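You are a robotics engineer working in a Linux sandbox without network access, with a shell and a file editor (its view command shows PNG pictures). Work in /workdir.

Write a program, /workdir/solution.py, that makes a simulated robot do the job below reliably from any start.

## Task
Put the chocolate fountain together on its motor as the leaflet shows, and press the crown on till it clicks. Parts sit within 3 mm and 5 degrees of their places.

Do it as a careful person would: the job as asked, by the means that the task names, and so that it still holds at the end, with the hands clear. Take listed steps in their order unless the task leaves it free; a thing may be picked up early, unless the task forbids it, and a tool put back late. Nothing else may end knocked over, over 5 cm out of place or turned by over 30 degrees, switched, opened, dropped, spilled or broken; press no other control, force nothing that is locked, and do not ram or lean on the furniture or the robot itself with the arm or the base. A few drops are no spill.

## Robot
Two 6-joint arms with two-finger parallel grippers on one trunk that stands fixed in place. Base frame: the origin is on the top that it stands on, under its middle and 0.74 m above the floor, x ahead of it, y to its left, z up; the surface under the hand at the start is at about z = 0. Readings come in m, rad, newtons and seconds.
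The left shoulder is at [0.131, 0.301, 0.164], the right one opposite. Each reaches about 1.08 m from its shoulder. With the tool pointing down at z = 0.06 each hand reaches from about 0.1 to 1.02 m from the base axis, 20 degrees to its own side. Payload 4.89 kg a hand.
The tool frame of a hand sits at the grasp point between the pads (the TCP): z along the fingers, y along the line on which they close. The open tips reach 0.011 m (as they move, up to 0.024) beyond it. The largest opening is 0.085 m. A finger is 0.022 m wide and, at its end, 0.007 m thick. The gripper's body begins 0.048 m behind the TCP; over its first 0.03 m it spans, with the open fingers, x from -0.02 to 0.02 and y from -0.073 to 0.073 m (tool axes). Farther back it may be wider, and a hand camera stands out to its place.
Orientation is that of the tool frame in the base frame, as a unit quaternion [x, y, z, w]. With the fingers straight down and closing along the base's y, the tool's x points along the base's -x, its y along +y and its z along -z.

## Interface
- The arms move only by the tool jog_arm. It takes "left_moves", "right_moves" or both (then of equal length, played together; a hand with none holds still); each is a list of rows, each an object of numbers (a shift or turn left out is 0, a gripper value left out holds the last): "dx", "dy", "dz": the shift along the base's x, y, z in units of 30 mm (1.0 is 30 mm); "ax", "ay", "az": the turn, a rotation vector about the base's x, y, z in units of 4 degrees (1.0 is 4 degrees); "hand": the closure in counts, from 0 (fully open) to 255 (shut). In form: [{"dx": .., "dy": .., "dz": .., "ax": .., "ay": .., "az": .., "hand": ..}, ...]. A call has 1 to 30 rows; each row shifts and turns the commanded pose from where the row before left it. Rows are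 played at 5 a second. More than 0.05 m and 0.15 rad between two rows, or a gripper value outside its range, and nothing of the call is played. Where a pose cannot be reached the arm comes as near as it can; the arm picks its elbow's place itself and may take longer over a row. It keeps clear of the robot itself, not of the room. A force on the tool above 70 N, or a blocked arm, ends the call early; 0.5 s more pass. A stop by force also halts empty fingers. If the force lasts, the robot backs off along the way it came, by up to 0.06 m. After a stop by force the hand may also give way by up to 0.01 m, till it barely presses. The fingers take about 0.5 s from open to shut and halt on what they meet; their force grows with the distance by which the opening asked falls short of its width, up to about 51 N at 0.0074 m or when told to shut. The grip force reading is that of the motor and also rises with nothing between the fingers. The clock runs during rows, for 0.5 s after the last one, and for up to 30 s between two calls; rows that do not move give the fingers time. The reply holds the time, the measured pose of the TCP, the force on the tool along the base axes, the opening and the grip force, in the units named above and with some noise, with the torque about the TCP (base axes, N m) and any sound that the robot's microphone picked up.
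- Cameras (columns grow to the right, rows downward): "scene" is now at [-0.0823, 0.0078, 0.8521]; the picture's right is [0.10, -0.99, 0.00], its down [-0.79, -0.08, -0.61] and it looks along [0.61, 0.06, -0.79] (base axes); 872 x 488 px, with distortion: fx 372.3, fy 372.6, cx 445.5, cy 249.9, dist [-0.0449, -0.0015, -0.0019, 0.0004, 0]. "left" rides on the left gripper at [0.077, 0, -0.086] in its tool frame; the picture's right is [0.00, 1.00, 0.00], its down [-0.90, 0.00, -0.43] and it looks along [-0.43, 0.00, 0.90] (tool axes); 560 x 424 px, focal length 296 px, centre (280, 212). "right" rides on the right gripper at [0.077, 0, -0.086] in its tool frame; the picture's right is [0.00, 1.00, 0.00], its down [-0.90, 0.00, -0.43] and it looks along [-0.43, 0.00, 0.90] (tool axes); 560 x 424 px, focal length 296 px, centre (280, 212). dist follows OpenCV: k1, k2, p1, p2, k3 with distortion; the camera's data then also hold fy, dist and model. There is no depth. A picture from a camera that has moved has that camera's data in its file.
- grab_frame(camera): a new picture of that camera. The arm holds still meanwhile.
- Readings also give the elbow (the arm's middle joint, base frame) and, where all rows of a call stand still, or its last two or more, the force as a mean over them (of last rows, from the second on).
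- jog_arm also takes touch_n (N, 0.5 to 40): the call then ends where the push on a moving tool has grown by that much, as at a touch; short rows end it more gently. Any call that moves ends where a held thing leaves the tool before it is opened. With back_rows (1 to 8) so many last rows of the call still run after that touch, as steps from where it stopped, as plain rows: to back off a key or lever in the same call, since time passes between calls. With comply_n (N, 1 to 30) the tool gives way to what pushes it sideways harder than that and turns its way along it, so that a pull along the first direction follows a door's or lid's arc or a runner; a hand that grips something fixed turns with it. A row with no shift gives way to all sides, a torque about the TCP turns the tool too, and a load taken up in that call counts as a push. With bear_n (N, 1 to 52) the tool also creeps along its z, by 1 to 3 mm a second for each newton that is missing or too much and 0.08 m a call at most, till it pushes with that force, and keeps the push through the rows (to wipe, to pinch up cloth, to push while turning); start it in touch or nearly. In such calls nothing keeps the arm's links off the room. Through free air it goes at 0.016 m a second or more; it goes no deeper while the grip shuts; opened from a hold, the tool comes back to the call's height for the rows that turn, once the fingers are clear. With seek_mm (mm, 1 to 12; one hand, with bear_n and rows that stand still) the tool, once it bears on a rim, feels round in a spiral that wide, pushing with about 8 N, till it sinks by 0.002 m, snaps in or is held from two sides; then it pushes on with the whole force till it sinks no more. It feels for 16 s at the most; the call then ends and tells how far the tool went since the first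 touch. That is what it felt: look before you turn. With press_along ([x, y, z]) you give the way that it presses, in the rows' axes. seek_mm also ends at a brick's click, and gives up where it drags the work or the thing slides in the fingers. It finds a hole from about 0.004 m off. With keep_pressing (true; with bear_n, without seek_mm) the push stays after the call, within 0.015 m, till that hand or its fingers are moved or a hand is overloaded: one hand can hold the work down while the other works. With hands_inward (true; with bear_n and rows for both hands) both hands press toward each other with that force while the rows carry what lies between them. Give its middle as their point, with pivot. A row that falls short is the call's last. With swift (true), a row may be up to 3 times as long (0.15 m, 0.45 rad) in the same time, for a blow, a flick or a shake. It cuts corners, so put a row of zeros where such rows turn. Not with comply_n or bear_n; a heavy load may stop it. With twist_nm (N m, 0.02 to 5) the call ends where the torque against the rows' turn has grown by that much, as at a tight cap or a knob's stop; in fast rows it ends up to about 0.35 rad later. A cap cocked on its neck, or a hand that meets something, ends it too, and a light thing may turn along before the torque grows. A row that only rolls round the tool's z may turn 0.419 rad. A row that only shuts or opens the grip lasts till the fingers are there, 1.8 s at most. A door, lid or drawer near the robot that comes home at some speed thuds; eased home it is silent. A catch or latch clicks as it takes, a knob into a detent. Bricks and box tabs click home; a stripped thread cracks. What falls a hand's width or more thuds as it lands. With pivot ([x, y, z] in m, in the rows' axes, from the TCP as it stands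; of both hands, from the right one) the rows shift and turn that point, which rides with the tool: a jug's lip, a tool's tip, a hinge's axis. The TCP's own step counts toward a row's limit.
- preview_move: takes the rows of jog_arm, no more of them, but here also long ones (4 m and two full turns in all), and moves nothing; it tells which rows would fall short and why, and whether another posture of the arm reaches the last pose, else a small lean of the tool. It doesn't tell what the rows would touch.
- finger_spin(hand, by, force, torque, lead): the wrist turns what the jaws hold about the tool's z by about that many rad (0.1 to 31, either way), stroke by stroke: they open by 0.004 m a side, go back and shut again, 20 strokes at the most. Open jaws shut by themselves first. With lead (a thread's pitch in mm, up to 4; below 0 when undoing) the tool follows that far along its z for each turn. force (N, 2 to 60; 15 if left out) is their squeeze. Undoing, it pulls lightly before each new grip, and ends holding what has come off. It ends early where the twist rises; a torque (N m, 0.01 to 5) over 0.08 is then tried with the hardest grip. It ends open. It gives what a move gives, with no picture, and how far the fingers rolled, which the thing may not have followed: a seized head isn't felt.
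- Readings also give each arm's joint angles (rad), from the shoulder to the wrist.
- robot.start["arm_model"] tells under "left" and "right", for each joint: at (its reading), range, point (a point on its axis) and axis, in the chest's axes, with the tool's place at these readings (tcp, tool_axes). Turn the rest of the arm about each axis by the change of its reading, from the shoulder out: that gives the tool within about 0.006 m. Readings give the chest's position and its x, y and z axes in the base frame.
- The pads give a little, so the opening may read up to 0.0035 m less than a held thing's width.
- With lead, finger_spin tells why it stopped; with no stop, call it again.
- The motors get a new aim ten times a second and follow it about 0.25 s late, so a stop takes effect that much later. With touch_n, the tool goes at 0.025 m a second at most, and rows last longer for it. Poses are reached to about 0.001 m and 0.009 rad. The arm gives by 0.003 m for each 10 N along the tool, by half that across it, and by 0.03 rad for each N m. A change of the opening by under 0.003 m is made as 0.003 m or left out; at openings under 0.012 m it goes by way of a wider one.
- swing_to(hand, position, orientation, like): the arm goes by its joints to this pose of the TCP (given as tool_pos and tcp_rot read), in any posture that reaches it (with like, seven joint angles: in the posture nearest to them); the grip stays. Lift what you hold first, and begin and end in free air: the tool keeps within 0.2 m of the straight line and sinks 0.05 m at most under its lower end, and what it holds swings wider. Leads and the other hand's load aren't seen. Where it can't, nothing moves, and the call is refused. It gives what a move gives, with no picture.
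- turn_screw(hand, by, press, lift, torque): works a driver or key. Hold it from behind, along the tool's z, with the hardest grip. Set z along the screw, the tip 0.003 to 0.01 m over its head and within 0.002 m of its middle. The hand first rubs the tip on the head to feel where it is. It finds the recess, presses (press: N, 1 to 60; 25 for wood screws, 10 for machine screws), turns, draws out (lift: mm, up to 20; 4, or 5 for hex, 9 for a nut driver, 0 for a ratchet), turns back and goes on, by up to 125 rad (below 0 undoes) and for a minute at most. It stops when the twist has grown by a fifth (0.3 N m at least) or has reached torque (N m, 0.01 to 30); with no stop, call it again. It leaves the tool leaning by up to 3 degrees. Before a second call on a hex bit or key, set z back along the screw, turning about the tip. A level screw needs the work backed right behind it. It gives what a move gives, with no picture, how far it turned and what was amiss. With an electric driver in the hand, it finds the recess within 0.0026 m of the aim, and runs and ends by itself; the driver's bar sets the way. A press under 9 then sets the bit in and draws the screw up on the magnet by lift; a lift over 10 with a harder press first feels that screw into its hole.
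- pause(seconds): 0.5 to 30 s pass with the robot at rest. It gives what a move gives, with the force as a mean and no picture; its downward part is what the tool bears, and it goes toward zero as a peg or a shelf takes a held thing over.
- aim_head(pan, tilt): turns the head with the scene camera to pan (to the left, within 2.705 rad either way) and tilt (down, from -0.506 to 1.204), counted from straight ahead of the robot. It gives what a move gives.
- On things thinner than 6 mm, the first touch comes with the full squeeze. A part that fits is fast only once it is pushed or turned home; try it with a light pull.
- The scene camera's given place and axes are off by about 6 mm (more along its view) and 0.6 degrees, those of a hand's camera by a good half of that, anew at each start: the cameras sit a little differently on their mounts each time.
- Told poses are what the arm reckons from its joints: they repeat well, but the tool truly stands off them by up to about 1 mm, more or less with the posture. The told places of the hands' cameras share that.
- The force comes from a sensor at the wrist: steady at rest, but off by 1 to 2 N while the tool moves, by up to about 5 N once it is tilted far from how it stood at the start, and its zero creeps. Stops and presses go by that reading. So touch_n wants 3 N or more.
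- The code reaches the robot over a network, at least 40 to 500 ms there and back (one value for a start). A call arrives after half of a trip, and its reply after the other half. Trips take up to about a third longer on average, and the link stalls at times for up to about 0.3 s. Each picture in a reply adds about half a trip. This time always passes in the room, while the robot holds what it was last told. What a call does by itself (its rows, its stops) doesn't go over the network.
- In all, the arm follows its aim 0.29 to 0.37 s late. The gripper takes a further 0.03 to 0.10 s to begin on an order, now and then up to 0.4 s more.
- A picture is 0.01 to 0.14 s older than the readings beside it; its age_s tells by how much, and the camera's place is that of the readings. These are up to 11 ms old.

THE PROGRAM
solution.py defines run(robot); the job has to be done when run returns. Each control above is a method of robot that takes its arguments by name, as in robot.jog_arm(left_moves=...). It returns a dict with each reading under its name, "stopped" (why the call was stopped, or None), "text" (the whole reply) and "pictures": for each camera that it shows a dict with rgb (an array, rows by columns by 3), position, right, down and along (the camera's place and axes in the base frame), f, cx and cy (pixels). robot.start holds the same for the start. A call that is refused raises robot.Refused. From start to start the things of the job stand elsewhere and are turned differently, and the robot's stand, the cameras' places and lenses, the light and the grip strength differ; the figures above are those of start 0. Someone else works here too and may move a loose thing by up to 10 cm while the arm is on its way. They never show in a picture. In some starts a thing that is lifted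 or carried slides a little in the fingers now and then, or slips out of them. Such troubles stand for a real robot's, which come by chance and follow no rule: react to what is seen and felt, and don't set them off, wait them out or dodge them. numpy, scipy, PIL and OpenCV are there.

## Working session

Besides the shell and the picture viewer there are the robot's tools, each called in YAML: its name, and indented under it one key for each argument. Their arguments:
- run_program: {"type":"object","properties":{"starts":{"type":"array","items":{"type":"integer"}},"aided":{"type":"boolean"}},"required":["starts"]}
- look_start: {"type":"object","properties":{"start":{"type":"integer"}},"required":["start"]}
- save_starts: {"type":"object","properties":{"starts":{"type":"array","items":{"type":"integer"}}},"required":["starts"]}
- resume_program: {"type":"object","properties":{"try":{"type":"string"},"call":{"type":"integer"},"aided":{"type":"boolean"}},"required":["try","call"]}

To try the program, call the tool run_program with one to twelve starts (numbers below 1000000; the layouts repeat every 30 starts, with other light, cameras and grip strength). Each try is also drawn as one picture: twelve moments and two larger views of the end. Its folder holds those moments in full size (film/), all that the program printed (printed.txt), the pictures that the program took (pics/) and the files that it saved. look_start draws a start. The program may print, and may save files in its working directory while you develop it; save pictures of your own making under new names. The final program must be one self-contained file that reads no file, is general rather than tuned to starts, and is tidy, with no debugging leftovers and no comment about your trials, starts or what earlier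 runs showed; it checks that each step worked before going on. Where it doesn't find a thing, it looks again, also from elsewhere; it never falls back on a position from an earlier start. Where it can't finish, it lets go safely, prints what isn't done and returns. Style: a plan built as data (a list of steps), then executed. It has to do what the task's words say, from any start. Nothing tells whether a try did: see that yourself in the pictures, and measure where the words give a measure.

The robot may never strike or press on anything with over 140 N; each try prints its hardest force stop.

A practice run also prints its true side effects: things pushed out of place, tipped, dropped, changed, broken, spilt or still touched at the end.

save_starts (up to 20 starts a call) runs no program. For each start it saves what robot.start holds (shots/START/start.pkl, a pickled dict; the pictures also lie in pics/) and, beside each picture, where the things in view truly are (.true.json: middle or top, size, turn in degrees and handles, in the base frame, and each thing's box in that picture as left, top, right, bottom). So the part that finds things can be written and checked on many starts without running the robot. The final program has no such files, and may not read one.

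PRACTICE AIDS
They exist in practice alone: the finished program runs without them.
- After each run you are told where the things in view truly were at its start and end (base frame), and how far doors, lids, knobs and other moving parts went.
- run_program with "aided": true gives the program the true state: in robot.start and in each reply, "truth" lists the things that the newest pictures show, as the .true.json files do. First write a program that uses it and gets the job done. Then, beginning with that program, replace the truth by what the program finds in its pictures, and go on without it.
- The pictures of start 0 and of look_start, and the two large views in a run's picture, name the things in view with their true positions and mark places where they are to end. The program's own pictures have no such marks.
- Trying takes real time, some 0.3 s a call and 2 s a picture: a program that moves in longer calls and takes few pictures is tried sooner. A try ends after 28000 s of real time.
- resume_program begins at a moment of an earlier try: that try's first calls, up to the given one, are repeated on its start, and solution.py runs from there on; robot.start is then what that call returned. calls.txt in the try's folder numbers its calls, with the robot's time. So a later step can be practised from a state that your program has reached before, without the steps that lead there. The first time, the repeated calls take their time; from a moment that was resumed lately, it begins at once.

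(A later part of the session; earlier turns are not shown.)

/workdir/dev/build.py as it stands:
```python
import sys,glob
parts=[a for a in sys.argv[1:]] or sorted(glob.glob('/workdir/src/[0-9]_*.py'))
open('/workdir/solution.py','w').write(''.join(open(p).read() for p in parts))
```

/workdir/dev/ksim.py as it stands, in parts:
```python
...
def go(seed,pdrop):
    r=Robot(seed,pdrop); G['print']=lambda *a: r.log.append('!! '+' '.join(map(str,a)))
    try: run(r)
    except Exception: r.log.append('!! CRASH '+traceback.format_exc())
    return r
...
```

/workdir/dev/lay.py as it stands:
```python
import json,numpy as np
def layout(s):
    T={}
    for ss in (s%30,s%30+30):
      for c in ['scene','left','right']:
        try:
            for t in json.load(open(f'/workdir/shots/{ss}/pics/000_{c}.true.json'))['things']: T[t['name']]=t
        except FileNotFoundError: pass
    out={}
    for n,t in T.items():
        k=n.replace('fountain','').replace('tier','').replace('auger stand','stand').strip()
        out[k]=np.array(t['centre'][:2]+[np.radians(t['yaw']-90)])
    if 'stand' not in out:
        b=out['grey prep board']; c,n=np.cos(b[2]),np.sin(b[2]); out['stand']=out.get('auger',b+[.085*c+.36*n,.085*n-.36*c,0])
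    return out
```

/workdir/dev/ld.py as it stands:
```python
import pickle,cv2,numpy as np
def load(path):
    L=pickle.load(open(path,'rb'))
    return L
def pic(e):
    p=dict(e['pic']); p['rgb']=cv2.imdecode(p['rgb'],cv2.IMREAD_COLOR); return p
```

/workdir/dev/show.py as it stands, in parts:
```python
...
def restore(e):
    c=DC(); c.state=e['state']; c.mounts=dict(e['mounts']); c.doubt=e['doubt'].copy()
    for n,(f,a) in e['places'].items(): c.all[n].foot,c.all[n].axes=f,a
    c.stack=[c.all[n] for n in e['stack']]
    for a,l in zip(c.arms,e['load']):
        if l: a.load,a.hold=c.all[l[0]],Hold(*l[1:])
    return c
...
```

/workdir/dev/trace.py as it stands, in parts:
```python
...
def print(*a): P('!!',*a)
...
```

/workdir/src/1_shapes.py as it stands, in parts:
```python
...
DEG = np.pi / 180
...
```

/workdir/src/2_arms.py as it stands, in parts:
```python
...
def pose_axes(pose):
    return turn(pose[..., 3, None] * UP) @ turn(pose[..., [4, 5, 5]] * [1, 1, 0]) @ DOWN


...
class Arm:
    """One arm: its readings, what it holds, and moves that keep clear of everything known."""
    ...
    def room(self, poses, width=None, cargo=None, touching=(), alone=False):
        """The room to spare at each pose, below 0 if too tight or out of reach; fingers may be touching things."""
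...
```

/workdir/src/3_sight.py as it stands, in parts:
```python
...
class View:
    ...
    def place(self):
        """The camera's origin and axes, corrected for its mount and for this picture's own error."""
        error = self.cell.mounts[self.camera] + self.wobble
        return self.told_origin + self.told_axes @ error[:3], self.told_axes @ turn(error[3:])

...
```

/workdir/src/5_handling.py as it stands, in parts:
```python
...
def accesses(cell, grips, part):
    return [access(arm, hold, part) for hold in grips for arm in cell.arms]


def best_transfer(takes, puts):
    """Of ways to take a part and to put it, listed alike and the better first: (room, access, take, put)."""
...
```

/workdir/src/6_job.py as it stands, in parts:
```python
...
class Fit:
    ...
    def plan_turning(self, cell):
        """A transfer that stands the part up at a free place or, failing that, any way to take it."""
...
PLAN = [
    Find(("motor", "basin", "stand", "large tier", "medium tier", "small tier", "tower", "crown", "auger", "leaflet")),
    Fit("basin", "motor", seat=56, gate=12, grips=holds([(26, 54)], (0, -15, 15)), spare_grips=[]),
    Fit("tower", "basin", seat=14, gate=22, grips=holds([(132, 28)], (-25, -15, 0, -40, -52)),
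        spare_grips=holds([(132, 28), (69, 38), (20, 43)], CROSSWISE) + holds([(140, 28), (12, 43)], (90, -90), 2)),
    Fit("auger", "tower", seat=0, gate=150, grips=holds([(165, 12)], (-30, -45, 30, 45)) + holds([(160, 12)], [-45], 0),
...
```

View /workdir/pics/m1024.png

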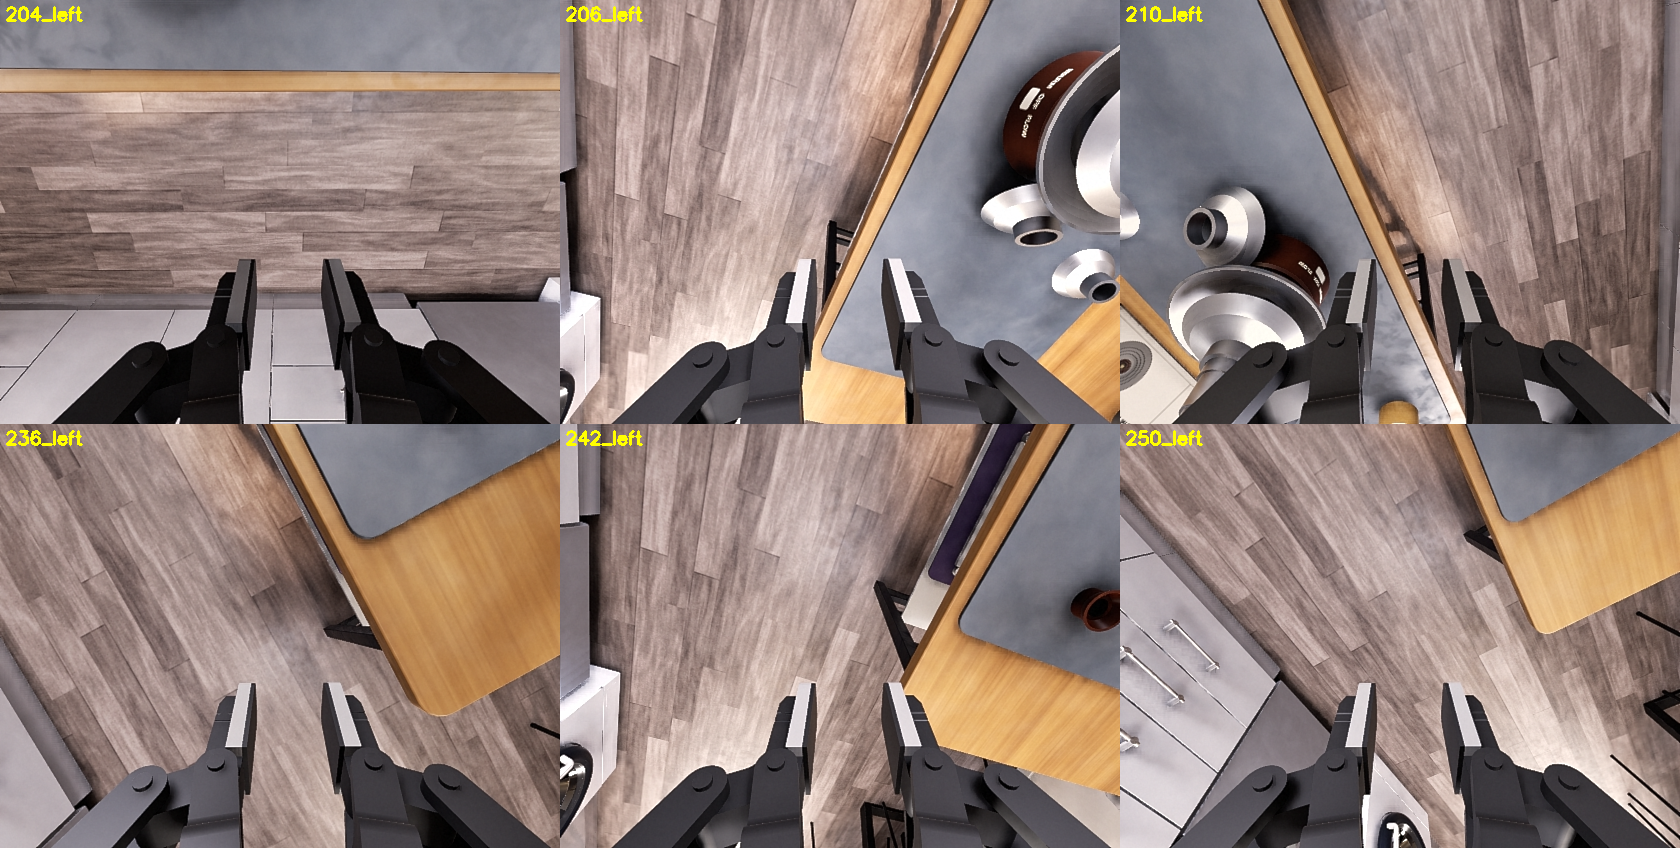

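```bash
cd /workdir && cat > solution.py <<'E'
import numpy as np
def run(robot):
    s=robot.start
    print(s['text'][:900])
    for i in range(10):
        r=robot.grab_frame(camera='scene')
        print(r.get('time_s'),[(t['centre'],t['tilt']) for t in r.get('truth') or [] if 'tower' in t['name']],r.get('heard'))
E
cat dev/inject.py
```

```text
# ======== development: let go of parts in mid-carry, to practise the recoveries ========
TODO={'tower','auger','crown'}
_put,_jog=Fit.put,Arm.jog
RNG=[None]
def put(self,arm):
    if RNG[0] is None: RNG[0]=np.random.default_rng(int(abs(arm.cell.robot.start['left_tool_pos'][0])*1e6+arm.cell.robot.start['pictures']['scene']['f']*1e3))
    DEV['arm']=self.name in TODO; TODO.discard(self.name)
    try: return _put(self,arm)
    finally: DEV['arm']=False
def jog(self,rows,**o):
    if DEV.get('arm') and self.load and not o and len(rows)>4 and not DEV.get('off'):
        DEV['arm']=False; k=int(RNG[0].integers(1,max(2,int(len(rows)*.75)))); rows=[dict(r) for r in rows[:k+2]]
        rows[k]['hand']=float(np.clip((OPEN-self.width-.012)/0.0003353,0,255)); P('  INJECT',self.load.name,k,self.load.foot*1e3)
        name=self.load.name; self.cell.note(self.cell.robot.jog_arm(**{f'{self.side}_moves':rows+[{}]*2}))
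        return _jog(self,[{'hand':255},{}])
    return _jog(self,rows,**o)
Fit.put,Arm.jog=put,jog
```

resume_program:
  try: "023_start1031"
  call: 57
  aided: true

```text
start 1031: the program ran to its end; ended at 122 s after 10 calls; force stops 0; side effects: choc tower on the floor; picture: runs/024_start1031/film.png
truly, at the start (base frame, m): fountain motor middle [0.48, 0.026, 0.042], turned -59.0 degrees; fountain basin middle [0.473, -0.194, 0.028], turned 91.0 degrees; fountain tower middle [0.683, -0.203, 0.083], turned -13.0 degrees; fountain auger middle [0.615, -0.301, 0.097], turned 91.0 degrees; large fountain tier middle [0.537, 0.483, 0.026], turned 172.0 degrees; medium fountain tier middle [0.628, 0.321, 0.026], turned 163.0 degrees; small fountain tier middle [0.363, 0.34, 0.026], turned -143.0 degrees; fountain crown middle [0.655, 0.119, 0.022], turned -70.0 degrees; fountain leaflet middle [0.209, -0.081, 0.133], turned 96.0 degrees; grey prep board middle [0.523, 0.057, 0.004], turned 91.0 degrees; auger stand middle [0.615, -0.301, 0.026], turned 91.0 degrees
truly, at the end (base frame, m): fountain motor middle [0.48, 0.026, 0.042], turned -59.0 degrees; fountain basin middle [0.48, 0.026, 0.084], turned 111.0 degrees; fountain auger middle [0.615, -0.301, 0.097], turned 91.0 degrees; large fountain tier middle [0.537, 0.483, 0.026], turned 172.0 degrees; medium fountain tier middle [0.628, 0.321, 0.026], turned 163.0 degrees; small fountain tier middle [0.363, 0.34, 0.026], turned -143.0 degrees; fountain crown middle [0.655, 0.119, 0.022], turned -70.0 degrees; grey prep board middle [0.523, 0.057, 0.004], turned 91.0 degrees; auger stand middle [0.615, -0.301, 0.026], turned 91.0 degrees; fountain leaflet middle [0.209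, -0.081, 0.133], turned 96.0 degrees
time_s: 119.8
left_tool_pos: [0.5509, 0.6807, 0.3315]
left_tcp_rot: [0.001, 1.0, -0.002, -0.002]
left_force: [0.0, -0.6, -0.2]
left_moment: [0.07, -0.02, 0.0]
left_gripper_width: 0.0853
left_finger_force: 0.1
left_joint angles: [-0.731, 0.115, 0.0, 1.487, 1.597, 1.571, -0.733]
left_elbow: [0.1011, 0.447, 0.5859]
right_tool_pos: [0.6053, -0.098, 0.2561]
right_tcp_rot: [-0.213, 0.947, -0.02, 0.241]
right_force: [-0.7, 1.1, -1.6]
right_moment: [-0.13, -0.18, -0.17]
right_gripper_width: 0.0
right_finger_force: 33.7
right_joint angles: [0.36, 0.157, 0.0, 1.833, 2.468, 1.672, -0.108]
right_elbow: [0.12, -0.39, 0.584]
right joints allow a turn about the tool's z of: [3.142, -2.793]
chest position: [-0.0, 0.0, 0.1639]
chest axes: [[1.0, -0.0001, 0.0], [0.0001, 1.0, 0.0], [0.0, 0.0, 1.0]]
head pan, tilt: [0.127, 0.937]
stopped in row 8 (right hand): the held thing left the tool; the commanded pos
None [([0.717, -0.212, 0.028], 96)] None
None [([0.724, -0.21, 0.021], 108)] None
None [([0.746, -0.194, 0.016], 105)] None
None [([0.776, -0.171, -0.052], 137)] None
None [([0.808, -0.144, -0.338], 133)] None
None [([0.845, -0.124, -0.685], 118)] None
None [([0.863, -0.13, -0.663], 168)] None
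None [([0.871, -0.139, -0.664], 162)] None
None [([0.91, -0.156, -0.687], 124)] None
None [([0.959, -0.175, -0.676], 50)] None
```

```bash
cd /workdir && python dev/build.py && cat dev/ksim.py dev/show.py dev/sum.py; ls shots | wc -l; nproc
```

```text
"""kinematic stand-in for the robot: tests the planning only.  ksim.py pdrop first last"""
from vc import *
import vc,traceback,builtins
from lay import layout
G=vc.__dict__
KEY={'large tier':'large','medium tier':'medium','small tier':'small','auger':'stand'}
LEAF={26:(0.272,-0.338,47),27:(0.178,-0.064,-4)}
class Robot:
    class Refused(Exception): pass
    def __init__(s,seed,pdrop):
        s.rng=np.random.default_rng(seed); s.pdrop=pdrop; n=seed%30; s.log=[]
        st=pickle.load(open(f'/workdir/shots/{n}/start.pkl','rb')); s.start={k:v for k,v in st.items() if k!='pictures'}; s.s=dict(s.start); s.t=0
        l=layout(n); s.true={}; s.cell=None; s.want=None; s.drop_in=None; s.minroom=(9,''); s.expo=[]
        for name in OUTLINES:
            p=(Auger if name=='auger' else Part)(name); p.foot=np.append(l[KEY.get(name,name)][:2],BOARD+(.004 if name=='auger' else 0)); s.true[name]=p
        lf=Leaflet('leaflet'); v=l['leaflet'] if 'leaflet' in l else np.array(LEAF[n])*[1,1,DEG]; lf.foot=np.append(v[:2],0); lf.axes=turn(UP*v[2]); s.true['leaflet']=lf
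        s.board=l['grey prep board']
    def on_board(s,p,margin=.02):
        q=(p[:2]-s.board[:2])@turn(UP*s.board[2])[:2,:2]; return abs(q[0])<.18-margin and abs(q[1])<.48-margin
    def free(s,p,gap=.004): return all(o.gap(p.skin(p.foot,p.axes)).min()>gap for o in s.true.values() if o is not p and not (o.name=='auger' and p.name=='stand'))
    def scatter(s,name,at,reach,poses):
        p=s.true[name]; old=p.foot,p.axes
        for k in range(400):
            axes,h=poses[s.rng.integers(len(poses))]; r=reach*(1+k/100)*np.sqrt(s.rng.random())
            m=at*[1,1,0]+around(r,0,s.rng.random()*7); p.axes=axes; p.foot=m+h*UP-p.height/2*axes[:,2]*[1,1,0]
            if s.on_board(m) and s.free(p): s.log.append(f'{name} to {m[:2]} axis {axes[:,2]}'); return
        p.foot,p.axes=old
    def reply(s,stopped=None,heard=None): s.s['time_s']=s.t; return dict(s.s,stopped=stopped,heard=heard)
    def aim_head(s,**k): return s.reply()
    def jog_arm(s,left_moves=None,right_moves=None,touch_n=None):
        side='left' if left_moves else 'right'; rows=left_moves or right_moves; arm=s.cell.arms[SIDES.index(side)]; s.t+=.8
        assert 0<len(rows)<=30
        pos=np.array(s.s[side+'_tool_pos']); R=Rotation.from_quat(s.s[side+'_tcp_rot']).as_matrix(); stopped=heard=None; path=[]
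        for r in rows:
            d=np.array([r.get(k,0) for k in('dx','dy','dz')])*.03; a=np.array([r.get(k,0) for k in('ax','ay','az')])*4*DEG
            assert np.linalg.norm(d)<=.05 and np.linalg.norm(a)<=.15,(d,a)
            pos=pos+d; R=turn(a)@R; s.t+=.2; path.append(make_pose(pos,R))
            if 'hand' in r:
                s.s[side+'_gripper_width']=s.want if r['hand']==255 else OPEN-r['hand']*.0003353
                if r['hand']==255: s.drop_in=s.rng.integers(3,22) if s.rng.random()<s.pdrop else None
            if r.get('dz')==-.04: heard='snap'
            if arm.load and s.s[side+'_gripper_width']>0:
                p=s.true[arm.load.name]; p.foot,p.axes=pos+R@arm.hold.foot,R@arm.hold.axes
                if not touch_n and s.on_board(p.point(p.height/2),-1): s.expo.append((p.name,p.span()[0],s.on_board(p.point(p.height/2),.05)))
                if s.drop_in is not None and not touch_n:
                    s.drop_in-=1
                    if s.drop_in==0:
                        s.drop_in=None; s.s[side+'_gripper_width']=-.01; stopped='the held thing left the tool'
                        up=[(np.eye(3),BOARD)]; lie=[(a,h) for a,h,_ in lying(p,BOARD)]; u=s.rng.random()
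                        poses=lie if p.name=='auger' or (lie and u<.5) else [(DOWN,BOARD+p.height)] if p.name not in('basin','tower') and u<.8 else up
                        s.scatter(p.name,p.point(p.height/2),.06,poses); break
        s.s[side+'_tool_pos']=pos; s.s[side+'_tcp_rot']=Rotation.from_matrix(R).as_quat()
        j=arm_model(side,pos,R)[0]; s.s[side+'_joint angles']=j
        if touch_n and s.tag.startswith('press'): stopped='as was asked'
        return s.reply(stopped,heard)
_init=Cell.__init__
def init(self,robot): _init(self,robot); robot.cell=self
Cell.__init__=init
Cell.view=lambda self,cam: object()
def confirm(self,things,views,**k):
    for t in things:
        if t is not self.leaflet and np.linalg.norm(t.foot-self.robot.true[t.name].foot)>.02:
            for t in things: self.lose(t)
            raise Trouble(f'the {things[0].name} is not where it was')
Cell.survey=lambda *a: None; Cell.confirm=confirm; Cell.confirm_load=lambda *a: True
def seek(self,cell,thing,views,effort):
    t=cell.robot.true[thing.name]; thing.foot,thing.axes=t.foot,t.axes; cell.unstack(thing)
    if thing.first_foot is None: thing.first_foot=t.foot
    return True
Find.seek=seek; Find.seek_together=lambda *a: None
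_grasp=grasp
def grasp_(arm,hold,part,pose):
    r=arm.cell.robot; r.want=hold.width-.001; r.log.append(f'grasp {arm.side} {part.name} {pose[3:]/DEG}')
    if r.rng.random()<r.pdrop*.3 and part.name!='auger' and part.axis[2]>.99: r.scatter(part.name,part.foot,.1,[(np.eye(3),BOARD)])
    return _grasp(arm,hold,part,pose)
G['grasp']=grasp_
_sd=set_down
def sd(arm,place):
    r=arm.cell.robot; name=arm.load.name; r.log.append(f'set_down {place.foot} {place.axis}'); _sd(arm,place); r.true[name].foot,r.true[name].axes=(place.foot*[1,1,0]+BOARD*UP,np.eye(3)) if .3<place.axis[2]<.9 else (place.foot,place.axes)
G['set_down']=sd
def lower(self,arm,pose):
    arm.slide(arm.hold.nearest(self.place(arm.cell).foot,UP,pose),touch_n=4); return True
Fit.lower=lower
for cls in (Find,Fit,Press,Leave):
    def wrap(f):
        def g(self,cell): cell.robot.tag=str(self); cell.robot.log.append('== '+str(self)); return f(self,cell)
        return g
    cls.run=wrap(cls.run)
def go(seed,pdrop):
    r=Robot(seed,pdrop); G['print']=lambda *a: r.log.append('!! '+' '.join(map(str,a)))
    try: run(r)
    except Exception: r.log.append('!! CRASH '+traceback.format_exc())
    return r
if __name__=='__main__':
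    pd=float(sys.argv[1]); seeds=range(int(sys.argv[2]),int(sys.argv[-1])+1); bad=0; ex=[]
    for seed in seeds:
        t=time.process_time(); r=go(seed,pd); ok=any('is together' in l for l in r.log); bad+=not ok; ex+=r.expo
        odd=[l for l in r.log if l.startswith('!!') and not any(k in l for k in('is together','slipped','not where','Not done'))]
        if len(seeds)==1: builtins.print('\n'.join(r.log))
        elif odd or not ok: builtins.print(seed,'ok' if ok else 'FAIL',f'{r.t:.0f}s cpu {time.process_time()-t:.0f}',len(odd),sorted(set(l.split(': ')[-1][-160:] for l in odd)),flush=True)
    builtins.print('failed',bad,'of',len(seeds),{n:'%.3f %.3f'%(np.mean([h for m,h,b in ex if m==n]),np.mean([h*(not b) for m,h,b in ex if m==n])) for n in dict.fromkeys(m for m,h,b in ex)})
"""show.py run n1 n2 ... : pictures of a traced run with the believed outlines"""
from vc import *
def restore(e):
    c=DC(); c.state=e['state']; c.mounts=dict(e['mounts']); c.doubt=e['doubt'].copy()
    for n,(f,a) in e['places'].items(): c.all[n].foot,c.all[n].axes=f,a
    c.stack=[c.all[n] for n in e['stack']]
    for a,l in zip(c.arms,e['load']):
        if l: a.load,a.hold=c.all[l[0]],Hold(*l[1:])
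    return c
if __name__=='__main__':
    L=load(glob.glob(f'/workdir/runs/{sys.argv[1]}/log.pkl')[0]); ims=[]; K=float(sys.argv[2])
    for n in sys.argv[3:]:
        e=L[int(n.rstrip('r'))]; c=restore(e); im=pic(e)['rgb']
        if not n.endswith('r'): im=draw(c.view(e),im,c.things(),2)
        ims.append(cv2.resize(im,(int(im.shape[1]*424*K/im.shape[0]),int(424*K)),interpolation=cv2.INTER_AREA))
    rows=[[]]
    for im in ims:
        if sum(i.shape[1] for i in rows[-1])+im.shape[1]>1700: rows.append([])
        rows[-1].append(im)
    rows=[np.hstack(r) for r in rows]; W=max(r.shape[1] for r in rows)
    cv2.imwrite('/tmp/a.png',np.vstack([np.pad(r,((0,0),(0,W-r.shape[1]),(0,0))) for r in rows])[...,::-1])
import sys,glob,re
for d in sorted(glob.glob(f'/workdir/runs/{sys.argv[1]}_*')):
    try: L=open(d+'/trace.txt').read().splitlines()
    except FileNotFoundError: print(d,'no trace'); continue
    fits=[(float(re.search(r' (\d\.\d\d)/',l)[1]),l) for l in L if '  fit v' in l]
    lo=sorted(fits)[:2]
    print(d.split('/')[-1],L[-1].strip(),'touches',sum('touch' in l for l in L),'low:',[' '.join(l.split('err')[0].split()[2:]) for m,l in lo])
    for l in L:
        if ('!!' in l and 'is together' not in l) or 'MOVED' in l or ('heard' in l and 'snap' not in l) or ('STOP' in l and 'held thing' not in l) or not re.match(r' *\d+ ',l): print('     ',l[:150])
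40
2
```

```bash
cd /workdir/dev && cat vc.py lay.py | head -70; cat > carry.py <<'E'
from ksim import *
import ksim
name=sys.argv[1]
_follow=Arm.follow
def follow(self,corners,step,**o):
    if self.load and self.load.name==name and step==0.03:
        c=np.array(corners); feet=c[:,:3]+pose_axes(c)@self.hold.foot
        builtins.print(seed,self.side[0],' | '.join('%4.0f %4.0f %3.0f h%4.0f'%(*(f*1e3),p[3]/DEG) for f,p in zip(feet,c)),'pitch %.0f'%(c[0,5]/DEG),flush=True)
        raise KeyboardInterrupt
    return _follow(self,corners,step,**o)
Arm.follow=follow
for seed in range(int(sys.argv[2]),int(sys.argv[3])+1):
    try: go(seed,0)
    except KeyboardInterrupt: pass
E
time python carry.py tower 0 29
```

```text
import sys,glob,time,os; sys.path[:0]=['/workdir','/workdir/dev']
from ld import *
exec(''.join(open(f'/workdir/src/{f}').read() for f in sorted(os.listdir('/workdir/src')) if f.endswith('.py')))
np.set_printoptions(precision=2,suppress=True,linewidth=170)
TN={'motor':'fountain motor','basin':'fountain basin','tower':'fountain tower','auger':'fountain auger','large tier':'large fountain tier','medium tier':'medium fountain tier','small tier':'small fountain tier','crown':'fountain crown','stand':'auger stand','leaflet':'fountain leaflet'}
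RUNS=sorted(glob.glob('/workdir/runs/01[12]_*/log.pkl'))
class Rb: pass
class DC(Cell):
    def __init__(s,start=None):
        r=Rb(); r.start=start; Cell.__init__(s,r); s.all=dict(s.parts,leaflet=s.leaflet)
    def view(s,e): s.state=e['state']; return View(s,e['cam'],pic(e))
    def truth(s,e,names=None):
        for n,t in s.all.items():
            if TN[n] in e['T'] and (names is None or n in names):
                T=e['T'][TN[n]]; t.foot=np.array(T['centre'])-UP*t.height/2; t.axes=turn(UP*(T['yaw']-90)*DEG)
                if n=='leaflet': t.foot[2]=0
def draw(v,rgb,things,K=2,others=None):
    im=cv2.resize(rgb,None,fx=K,fy=K,interpolation=cv2.INTER_CUBIC)
    for t in things:
        P,N=v.outline(t,things if others is None else others)
        if not len(P): continue
        o,m=v.nearest_edges(P,N,0.8)
        for q,mm in zip(v.project(P),m): cv2.circle(im,tuple(np.int32((q+.5)*K*4)),3,(0,255,0) if mm>.3 else (255,0,0),-1,cv2.LINE_AA,2)
    return im
import json,numpy as np
def layout(s):
    T={}
    for ss in (s%30,s%30+30):
      for c in ['scene','left','right']:
        try:
            for t in json.load(open(f'/workdir/shots/{ss}/pics/000_{c}.true.json'))['things']: T[t['name']]=t
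        except FileNotFoundError: pass
    out={}
    for n,t in T.items():
        k=n.replace('fountain','').replace('tier','').replace('auger stand','stand').strip()
        out[k]=np.array(t['centre'][:2]+[np.radians(t['yaw']-90)])
    if 'stand' not in out:
        b=out['grey prep board']; c,n=np.cos(b[2]),np.sin(b[2]); out['stand']=out.get('auger',b+[.085*c+.36*n,.085*n-.36*c,0])
    return out
0 l  659   33  38 h -20 |  599  -12 156 h -42 |  562   43 168 h -31 |  500   70 124 h -20 pitch -25
1 r  651 -214  38 h -10 |  607 -216  45 h   3 |  580 -110 142 h   5 |  493  -41 124 h  10 pitch -25
2 r  674  -77  38 h  20 |  647  -79  33 h  22 |  655  -16 148 h  31 |  543   39 124 h  30 pitch -25
3 l  635   50  38 h -20 |  630   75 133 h  -6 |  511  -14 139 h -30 |  477  -22 124 h -30 pitch -25
4 l  701   77  38 h -20 |  696   72 128 h -23 |  583   98 142 h -33 |  575   28 124 h -30 pitch -25
5 r  640 -138  38 h  10 |  661 -119 144 h   2 |  612  -13 152 h  24 |  608   -3 124 h  20 pitch -25
6 l  705   -1  38 h -20 |  720  -20 131 h -21 |  592   73 144 h -15 |  585   57 124 h -20 pitch -25
7 l  657   58  38 h -20 |  657   58 158 h -20 |  526   40 158 h -30 |  526   40 124 h -30 pitch -25
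8 l  693 -150  38 h -30 |  623 -132  33 h -29 |  612  -75 148 h -20 |  491  -19 124 h -30 pitch -25
9 r  529 -356  38 h -10 |  526 -327  44 h  19 |  492 -133 135 h  15 |  475  -10 124 h  30 pitch -25
10 r  635  -52  38 h   0 |  637  -62  61 h   5 |  620  -23 148 h   9 |  489   39 124 h  10 pitch -25
11 r  683 -203  38 h  10 |  617 -156  33 h  19 |  624  -94 148 h  28 |  480   26 124 h  40 pitch -25
12 l  624   70  38 h -20 |  630   64 146 h -23 |  522  -52 136 h -39 |  528  -76 124 h -40 pitch -25
13 l  670   94  38 h -20 |  623   25  97 h -15 |  624   79 141 h -11 |  491   11 124 h -30 pitch -25
14 l  673 -174  38 h -30 |  643 -120  62 h -29 |  581  -92 148 h -15 |  488  -19 124 h -30 pitch -25
15 r  612 -218  38 h  10 |  610 -209  33 h  14 |  615 -148 148 h  23 |  658  -22 124 h  30 pitch -25
16 l  637    6  38 h -20 |  629    1 152 h -25 |  488  -13 155 h -31 |  477    1 124 h -30 pitch -25
17 l  534 -346  38 h -50 |  518 -148  42 h -36 |  494 -114 139 h -35 |  493   31 124 h -30 pitch -25
18 l  699  148  38 h -10 |  599   95  36 h  -5 |  597  115 147 h  -6 |  472   39 124 h -30 pitch -25
19 l  584 -219  38 h -40 |  567 -173  39 h -34 |  560 -102 141 h -21 |  560   10 124 h -30 pitch -25
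20 r  690 -128  38 h  10 |  650  -61  61 h  12 |  593   25 168 h  35 |  472   25 124 h  30 pitch -25
21 r  537 -337  38 h -10 |  534 -191  55 h   7 |  520 -105 135 h  15 |  514   28 124 h  30 pitch -25
22 r  473  -58  38 h  30 |  480  -55  33 h  32 |  490   11 148 h  41 |  573   88 124 h  40 pitch -25
23 r  708 -213  38 h -30 |  702 -191  68 h -20 |  674 -129 144 h -20 |  537   -4 124 h -10 pitch -25
24 r  651 -329  38 h -50 |  627 -281  33 h -44 |  611 -223 148 h -35 |  616  -96 124 h -30 pitch -25
25 r  621 -176  38 h  10 |  611 -116  69 h  19 |  569  -64 142 h  38 |  481   -0 124 h  30 pitch -25
26 l  540   77  38 h -20 |  543   56  56 h -17 |  516  100 148 h -15 |  404   30 124 h -30 pitch -25
27 l  600 -261  38 h -40 |  588 -207  41 h -29 |  594  -94 141 h -35 |  529   23 124 h -30 pitch -25
28 l  520 -266  38 h -50 |  597  -77  49 h -37 |  568  -56 137 h -34 |  599  100 124 h -20 pitch -25
29 r  639 -155  38 h  10 |  628 -104  33 h  16 |  634  -42 148 h  25 |  631   89 124 h  30 pitch -25
real	1m52.462s
user	1m49.335s
sys	0m0.853s
```

```bash
cd /workdir && cp -r src /tmp/src_023 && mkdir -p dev/old && cp -r src dev/old/src_023 && python dev/build.py src/[0-9]_*.py dev/trace.py && cat dev/ld.py
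```

```text
import pickle,cv2,numpy as np
def load(path):
    L=pickle.load(open(path,'rb'))
    return L
def pic(e):
    p=dict(e['pic']); p['rgb']=cv2.imdecode(p['rgb'],cv2.IMREAD_COLOR); return p
```

run_program:
  starts: [1024]
  aided: true

```text
start 1024: the program ran to its end; ended at 943 s after 439 calls; force stops 0; side effects: none; picture: runs/025_start1024/film.png
truly, at the start (base frame, m): fountain motor middle [0.575, 0.028, 0.042], turned 86.0 degrees; fountain basin middle [0.481, -0.21, 0.028], turned 89.0 degrees; fountain tower middle [0.701, 0.077, 0.083], turned -51.0 degrees; fountain auger middle [0.62, -0.321, 0.097], turned 89.0 degrees; large fountain tier middle [0.483, 0.37, 0.026], turned 89.0 degrees; medium fountain tier middle [0.643, 0.248, 0.026], turned -68.0 degrees; small fountain tier middle [0.421, 0.188, 0.026], turned 114.0 degrees; fountain crown middle [0.584, 0.384, 0.022], turned 3.0 degrees; grey prep board middle [0.539, 0.039, 0.004], turned 89.0 degrees; auger stand middle [0.62, -0.321, 0.026], turned 89.0 degrees; fountain leaflet middle [0.229, -0.117, 0.133], turned 90.0 degrees
truly, at the end (base frame, m): fountain motor middle [0.575, 0.028, 0.042], turned 86.0 degrees; fountain basin middle [0.575, 0.028, 0.084], turned 109.0 degrees; fountain tower middle [0.575, 0.028, 0.153], turned -61.0 degrees; fountain auger middle [0.575, 0.029, 0.163], turned 93.0 degrees; large fountain tier middle [0.575, 0.028, 0.133], turned 41.0 degrees; medium fountain tier middle [0.574, 0.027, 0.163], turned -85.0 degrees; small fountain tier middle [0.575, 0.027, 0.191], turned 96.0 degrees; fountain crown middle [0.575, 0.028, 0.23], turned -31.0 degrees; auger stand middle [0.62, -0.321, 0.026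], turned 89.0 degrees; fountain leaflet middle [0.229, -0.117, 0.133], turned 90.0 degrees
```

```bash
cd /workdir && grep -n "medium tier on" runs/025_start1024/trace.txt | head -1; awk '/put the medium tier/{f=1} f' runs/025_start1024/trace.txt | head -70 | cut -c1-170
```

```text
132:  668 == put the medium tier on the tower cpu 173
  668 == put the medium tier on the tower cpu 173
  672   fit v89 tower+ 0.70/714 err [ 0.3 -0.5  0.1] tilt 0.1/0 
  672   grasp left medium tier [60.   0.  59.9] axis [ -0.1  -0.2 100. ]
  675   fit v90 medium tier 0.74/418 err [ 1.8  0.5 -0.3] tilt 0.1/0 
  679   fit v91 medium tier 0.75/508 err [ 1.9  0.4 -0.4] tilt 0.1/0 
  681   fit v92 medium tier 0.79/447 err [ 1.8  0.2 -0.2] tilt 0.1/0 
  692   fit v94 leaflet 0.80/324 err [0.6 1.8 2. ] tilt 0.3/0 
  692   fit v93 medium tier 0.69/328 err [ 1.3 -0.5 -0.9] tilt 2.3/2 0.70 0.69
  692   fit v93 tower+ 0.62/532 err [ 0.3 -0.3  0.1] tilt 0.1/0 
  700   fit v95 medium tier 0.68/265 err [ 1.1 -0.3 -0.6] tilt 0.3/0 0.69 0.68
  700   fit v95 tower+ 0.56/222 err [ 0.9 -0.1  0.3] tilt 0.1/0 
  713   touch [-0.6 -0.5 -0.3] [ 0.  -1.4 -1.1]
  717   fit v96 tower+ 0.66/1303 err [ 1.  -0.2  0. ] tilt 0.1/0 
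  717   fit v96 medium tier 0.66/350 err [ 1.1  0.5 -0.2] tilt 0.1/0 
  717 == put the small tier on the tower cpu 177
  721   fit v98 tower+ 0.68/701 err [ 0.9 -0.1  0. ] tilt 0.1/0 
  721   grasp left small tier [60.   0.1 60. ] axis [  0.1  -0.1 100. ]
  724   fit v99 small tier 0.74/324 err [ 1.1  0.4 -0.3] tilt 0.1/0 
  727   fit v100 small tier 0.75/401 err [ 1.2  0.3 -0.2] tilt 0.1/0 
  730   fit v101 small tier 0.75/460 err [ 1.2  0.1 -0.1] tilt 0.1/0 
  734   STOP stopped in row 3 (left hand): the held thing left the tool; the commanded pose is now the measured o
  734 !! Trouble in the step 'put the small tier on the tower': the small tier slipped out of the fingers
  743 == find all things cpu 178
  763   fit v102 small tier 0.73/827 err [ 1.5 -0.4  0.1] tilt 0.0/0 0.73 0.73 0.73 0.73
  763 == put the small tier on the tower cpu 184
  775   fit v106 tower+ 0.70/664 err [ 1.5 -0.  -0.1] tilt 0.1/0 
  775   grasp left small tier [60. -0. 60.] axis [ -0.   0. 100.]
  778   fit v107 small tier 0.75/326 err [ 1.  0. -0.] tilt 0.0/0 
  781   fit v108 small tier 0.75/400 err [ 1.2  0.5 -0. ] tilt 0.0/0 
  784   fit v109 small tier 0.76/454 err [1.3 0.1 0.1] tilt 0.0/0 
  795   fit v111 leaflet 0.80/324 err [0.6 1.8 1.9] tilt 0.3/0 
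  795   fit v110 small tier 0.68/271 err [ 1.4  0.4 -0.1] tilt 2.1/2 0.68 0.68
  795   fit v110 tower+ 0.60/523 err [0.8 0.2 0.1] tilt 0.1/0 
  800   fit v112 small tier 0.67/268 err [ 1.8 -0.2  0. ] tilt 0.1/0 0.67 0.67
  800   fit v112 tower+ 0.58/115 err [ 0.8 -0.1  0.2] tilt 0.1/0 
  810   touch [-0.2 -0.4  0.3] [ 0.1 -0.6 -0.9]
  814   fit v113 tower+ 0.65/1202 err [ 1.1 -0.1  0.2] tilt 0.1/0 
  814   fit v113 small tier 0.66/282 err [ 0.7 -0.3 -0. ] tilt 0.0/0 
  814 == put the crown on the tower cpu 189
  820   fit v115 tower+ 0.66/827 err [ 0.4 -0.6  0.2] tilt 0.1/0 
  820   grasp left crown [10.  0.  0.] axis [  0.   0. 100.]
  824   fit v116 crown 0.73/270 err [ 1.6  0.2 -0.2] tilt 0.0/0 
  827   fit v117 crown 0.72/370 err [ 1.5  0.  -0.5] tilt 0.0/0 
  830   fit v118 crown 0.70/460 err [ 1.7  0.  -0.7] tilt 0.0/0 
  838   STOP stopped in row 5 (left hand): the held thing left the tool; the commanded pose is now the measured o
  838 !! Trouble in the step 'put the crown on the tower': the crown slipped out of the fingers
  846 == find all things cpu 191
  864   fit v119 crown 0.77/548 err [ 1.6 -0.4 -0.1] tilt 0.0/0 0.77 0.44 0.42 0.38
  864 == put the crown on the tower cpu 196
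  875   fit v123 tower+ 0.66/840 err [ 0.5 -0.9  0.4] tilt 0.1/0 
  875   grasp left crown [10.  0. -0.] axis [ -0.  -0. 100.]
  878   fit v124 crown 0.74/269 err [ 1.4 -0.1 -0.3] tilt 0.0/0 
  881   fit v125 crown 0.73/373 err [ 1.3 -0.4 -0.5] tilt 0.0/0 
  884   fit v126 crown 0.70/460 err [ 1.5 -0.4 -0.5] tilt 0.0/0 
  894   fit v128 leaflet 0.80/324 err [0.7 1.7 1.8] tilt 0.4/0 
  894   fit v127 crown 0.68/433 err [ 1.6 -1.6 -1.1] tilt 0.1/0 0.68 0.67
  894   fit v127 tower+ 0.66/1303 err [ 0.1 -1.1  0.5] tilt 0.1/0 
  904   fit v129 crown 0.68/432 err [ 1.4 -1.3 -0.1] tilt 0.1/0 0.68 0.68
  904   fit v129 tower+ 0.73/854 err [ 0.3 -1.3  0.4] tilt 0.1/0 
  913   touch [ 0.4 -0.1 -0.9] [-0.8  0.2  0.9]
  917   fit v130 tower+ 0.65/1432 err [ 0.8 -0.8  0.6] tilt 0.1/0 
  917   fit v130 crown 0.71/257 err [ 1.  -0.4 -0.2] tilt 0.0/0 
  917 == press the crown on till it clicks cpu 201
  920   fit v132 tower+ 0.70/982 err [ 0.7 -0.7  0.6] tilt 0.1/0 
  926   touch [ 0.4 -0.7  5.6] [0.  0.5 1.2]
  933   heard snap
  935   STOP stopped in row 4 (left hand): the held thing left the tool; the commanded pose is now the measured o
  937 == look the fountain over and take the hands clear cpu 201
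  942   fit v133 tower+ 0.65/1444 err [ 0.5 -0.7  0.5] tilt 0.1/0 
  942   fit v133 crown 0.62/309 err [ 1.  -0.6  0.1] tilt 0.1/0 
```

```bash
cd /workdir && grep -v "  fit v" runs/025_start1024/trace.txt | head -60 | cut -c1-170
```

```text
    0 == find all things cpu 0
   26 == put the basin on the motor cpu 41
   67   grasp right basin [10.  -0.1  0. ] axis [  0.    0.2 100. ]
   98   touch [-0.1 -0.4  0.5] [ 0.1 -0.7 -1.3]
  101 == put the tower on the basin cpu 45
  110   grasp left tower [-20.  -0. -25.] axis [ -0.1   0.  100. ]
  146   touch [ 0.7 -1.   0.3] [ 0.4  0.5 -0.2]
  149 == put the auger on the tower cpu 48
  158   grasp right auger [-20.8  -0.  -30. ] axis [  0.   0. 100.]
  175   STOP stopped in row 7 (right hand): the held thing left the tool; the commanded pose is now the measured 
  175 !! Trouble in the step 'put the auger on the tower': the auger slipped out of the fingers
  179 == find all things cpu 50
  199 == put the auger on the tower cpu 63
  214   grasp left auger [-104.5    4.5   -0.2] axis [-25.  -96.8   0.3]
  230   set_down left [ 531.1 -248.1   17. ] axis [-41.6  90.9   0. ]
  250   touch [ -45.1 -276.1  -59.7] [0.  0.1 0.5]
  254 == find all things cpu 68
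  279 == put the auger on the tower cpu 84
  297   grasp right auger [-65.    1.5  24.9] axis [ 41.7 -90.9   0.2]
  304 !! Trouble in the step 'put the auger on the tower': the auger is not where it was
  310 == find all things cpu 85
  331 == put the auger on the tower cpu 101
  349   grasp right auger [-59.7   0.7  -0.4] axis [ 50.5 -86.3   0.7]
  363   set_down right [ 671.  -241.7   17. ] axis [-80.1  59.8   0. ]
  381   touch [  94.1 -269.9  -57.9] [-0.3 -0.4  0.2]
  385 == find all things cpu 108
  407 == put the auger on the tower cpu 123
  424   grasp right auger [-36.9   4.    0.3] axis [-80.   60.1   0.4]
  437   set_down right [ 671.  -241.7   17. ] axis [-80.1  59.8   0. ]
  448   touch [  95.2 -269.3  -59.5] [-0.1 -0.1  0.8]
  451 == find all things cpu 129
  471 == put the auger on the tower cpu 143
  488   grasp right auger [-36.2  -4.9   0.1] axis [-80.7  59.1   0.2]
  501   set_down right [ 671.  -241.7   17. ] axis [-80.1  59.8   0. ]
  511   touch [  95.1 -269.5  -59.1] [-0.6 -0.6  1.3]
  514 == find all things cpu 149
  534 == put the auger on the tower cpu 163
  554   grasp right auger [142.9   0.6  44.9] axis [-79.5  60.7   0.1]
  602   touch [-0.3 -0.6 -0.3] [-0.7 -0.2  3.1]
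  606 == put the large tier on the tower cpu 168
  617   grasp left large tier [110.   -0.1  59.9] axis [ -0.   -0.1 100. ]
  664   touch [ 0.4 -0.3 -0.8] [ 0.2 -0.4 -1.4]
  668 == put the medium tier on the tower cpu 173
  672   grasp left medium tier [60.   0.  59.9] axis [ -0.1  -0.2 100. ]
  713   touch [-0.6 -0.5 -0.3] [ 0.  -1.4 -1.1]
  717 == put the small tier on the tower cpu 177
  721   grasp left small tier [60.   0.1 60. ] axis [  0.1  -0.1 100. ]
  734   STOP stopped in row 3 (left hand): the held thing left the tool; the commanded pose is now the measured o
  734 !! Trouble in the step 'put the small tier on the tower': the small tier slipped out of the fingers
  743 == find all things cpu 178
  763 == put the small tier on the tower cpu 184
  775   grasp left small tier [60. -0. 60.] axis [ -0.   0. 100.]
  810   touch [-0.2 -0.4  0.3] [ 0.1 -0.6 -0.9]
  814 == put the crown on the tower cpu 189
  820   grasp left crown [10.  0.  0.] axis [  0.   0. 100.]
  838   STOP stopped in row 5 (left hand): the held thing left the tool; the commanded pose is now the measured o
  838 !! Trouble in the step 'put the crown on the tower': the crown slipped out of the fingers
  846 == find all things cpu 191
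  864 == put the crown on the tower cpu 196
  875   grasp left crown [10.  0. -0.] axis [ -0.  -0. 100.]
```

```bash
cd /workdir/dev && grep -E "fit v[0-9]+ auger" ../runs/025_start1024/trace.txt | awk '$1>190 && $1<560' | cut -c1-110 | head -40; cat > t27.py <<'E'
from show import *
L=load('/workdir/runs/025_start1024/log.pkl')
step=PLAN[3]
for i,e in enumerate(L):
    if i and e['tag'].startswith('put the auger') and L[i-1]['tag'].startswith('find'):
        c=restore(e)
        for t in c.parts.values(): t.first_foot=L[9]['places'][t.name][0]
        part=c.parts['auger']; seat=step.place(c)
        takes=accesses(c,step.grips,part); puts=accesses(c,step.grips,seat)
        print(i,e['state']['time_s'],part.foot,part.axis,'direct',round(best_transfer(takes,puts)[0],4),'turn',round(step.plan_turning(c)[0],4))
        print('  take',[round(float(t.room.max())*1e3,1) for t in takes],'put',[round(float(t.room.max())*1e3,1) for t in puts])
E
python t27.py
```

```text
  199   fit v29 auger 0.44/796 err [ -3.6 -17.5   0.8] tilt 89.8/90 0.44 0.44 0.42 0.38
  220   fit v33 auger 0.57/399 err [ -3.9 -16.7   1.7] tilt 89.6/90 
  223   fit v34 auger 0.57/487 err [ -4.3 -16.4   1.8] tilt 89.6/90 
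  226   fit v35 auger 0.56/554 err [ -4.5 -16.2   1.6] tilt 89.6/90 
  244   fit v36 auger 0.32/527 err [-7.5 13.3  0.6] tilt 90.1/89 0.32 0.28
  279   fit v37 auger 0.49/820 err [ 1.6 -0.1  0.9] tilt 89.9/90 0.49 0.47 0.44 0.43
  300   fit v41 auger 0.50/385 err [ 1.8 -0.5  1.3] tilt 89.8/90 
  304   fit v42 auger 0.15/292 err [-25.2  19.5   1.3] tilt 89.8/90 
  331   fit v43 auger 0.50/703 err [0.4 0.6 1.1] tilt 89.6/90 0.50 0.49 0.40 0.38
  352   fit v47 auger 0.50/377 err [1.  0.9 1.4] tilt 89.6/90 
  355   fit v48 auger 0.48/467 err [0.6 1.5 2. ] tilt 89.5/90 
  358   fit v49 auger 0.51/521 err [0.2 2.2 2.4] tilt 89.6/90 
  376   fit v50 auger 0.48/500 err [ 2.7 -1.2  1.8] tilt 89.7/90 0.48 0.48
  407   fit v51 auger 0.46/759 err [1.9 0.1 0.8] tilt 89.7/90 0.47 0.46 0.45 0.41
  427   fit v55 auger 0.45/340 err [ 2.  -0.2  1. ] tilt 89.7/90 
  430   fit v56 auger 0.46/272 err [1.7 0.1 1.2] tilt 89.6/90 
  433   fit v57 auger 0.40/176 err [1.6 0.1 1.2] tilt 89.5/90 
  442   fit v58 auger 0.38/115 err [ 0.6 -0.9  0.2] tilt 89.4/91 0.40 0.38
  471   fit v59 auger 0.46/776 err [ 2.2 -0.5  0.6] tilt 89.9/90 0.47 0.46 0.45 0.41
  490   fit v63 auger 0.43/338 err [ 2.3 -0.8  0.7] tilt 89.9/90 
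  494   fit v64 auger 0.48/272 err [ 1.9 -0.3  1. ] tilt 89.8/90 
  496   fit v65 auger 0.44/180 err [1.6 0.  1.2] tilt 89.8/90 
  505   fit v66 auger 0.41/120 err [ 0.9 -0.8  1. ] tilt 90.2/90 0.41 0.28
  534   fit v67 auger 0.47/778 err [1.5 0.1 0.4] tilt 89.9/90 0.47 0.47 0.47 0.43
  558   fit v72 auger 0.46/325 err [0.6 0.1 0.5] tilt 89.9/90 
33 220.1 [ 0.7  -0.07  0.02] [-0.25 -0.97  0.  ] direct -0.0435 turn 0.0064
  take [-69.8, -61.4, -58.7, -43.5, -86.2, -86.2, -58.7, -43.5, -57.8, -42.5] put [75.0, 75.0, 75.0, 75.0, 75.0, 75.0, 65.9, 67.2, 74.5, 75.0]
41 300.5 [ 0.47 -0.11  0.02] [ 0.42 -0.91  0.  ] direct -0.0429 turn 0.0019
  take [-57.9, -61.0, -57.6, -42.9, -82.1, -81.5, -57.6, -42.9, -57.6, -42.1] put [75.0, 75.0, 75.0, 75.0, 75.0, 75.0, 65.9, 67.3, 74.5, 75.0]
47 352.1 [ 0.52 -0.11  0.02] [ 0.51 -0.86  0.01] direct -0.0478 turn 0.0134
  take [-57.3, -56.9, -47.8, -49.5, -79.1, -77.9, -47.8, -49.5, -45.9, -49.5] put [75.0, 75.0, 75.0, 75.0, 75.0, 75.0, 65.9, 67.3, 74.5, 75.0]
55 427.1 [ 0.67 -0.24  0.02] [-0.8  0.6  0. ] direct -0.0007 turn 0.007
  take [-48.0, -34.9, -22.6, -19.9, -84.7, -84.7, -19.9, -19.9, -13.4, -0.7] put [75.0, 75.0, 75.0, 75.0, 75.0, 75.0, 65.9, 67.4, 74.6, 75.0]
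63 490.4 [ 0.67 -0.24  0.02] [-0.81  0.59  0.  ] direct -0.0002 turn 0.0042
  take [-50.6, -35.4, -22.8, -22.8, -88.9, -88.9, -22.8, -22.8, -13.7, -0.2] put [75.0, 75.0, 75.0, 75.0, 75.0, 75.0, 65.9, 67.5, 74.6, 75.0]
71 554.1 [ 0.67 -0.25  0.02] [-0.79  0.61  0.  ] direct 0.0048 turn 0.0048
  take [-46.8, -39.3, -29.1, -17.9, -85.6, -85.6, -17.9, -17.9, -15.9, 4.8] put [75.0, 75.0, 75.0, 75.0, 75.0, 75.0, 65.9, 67.6, 74.6, 75.0]
```

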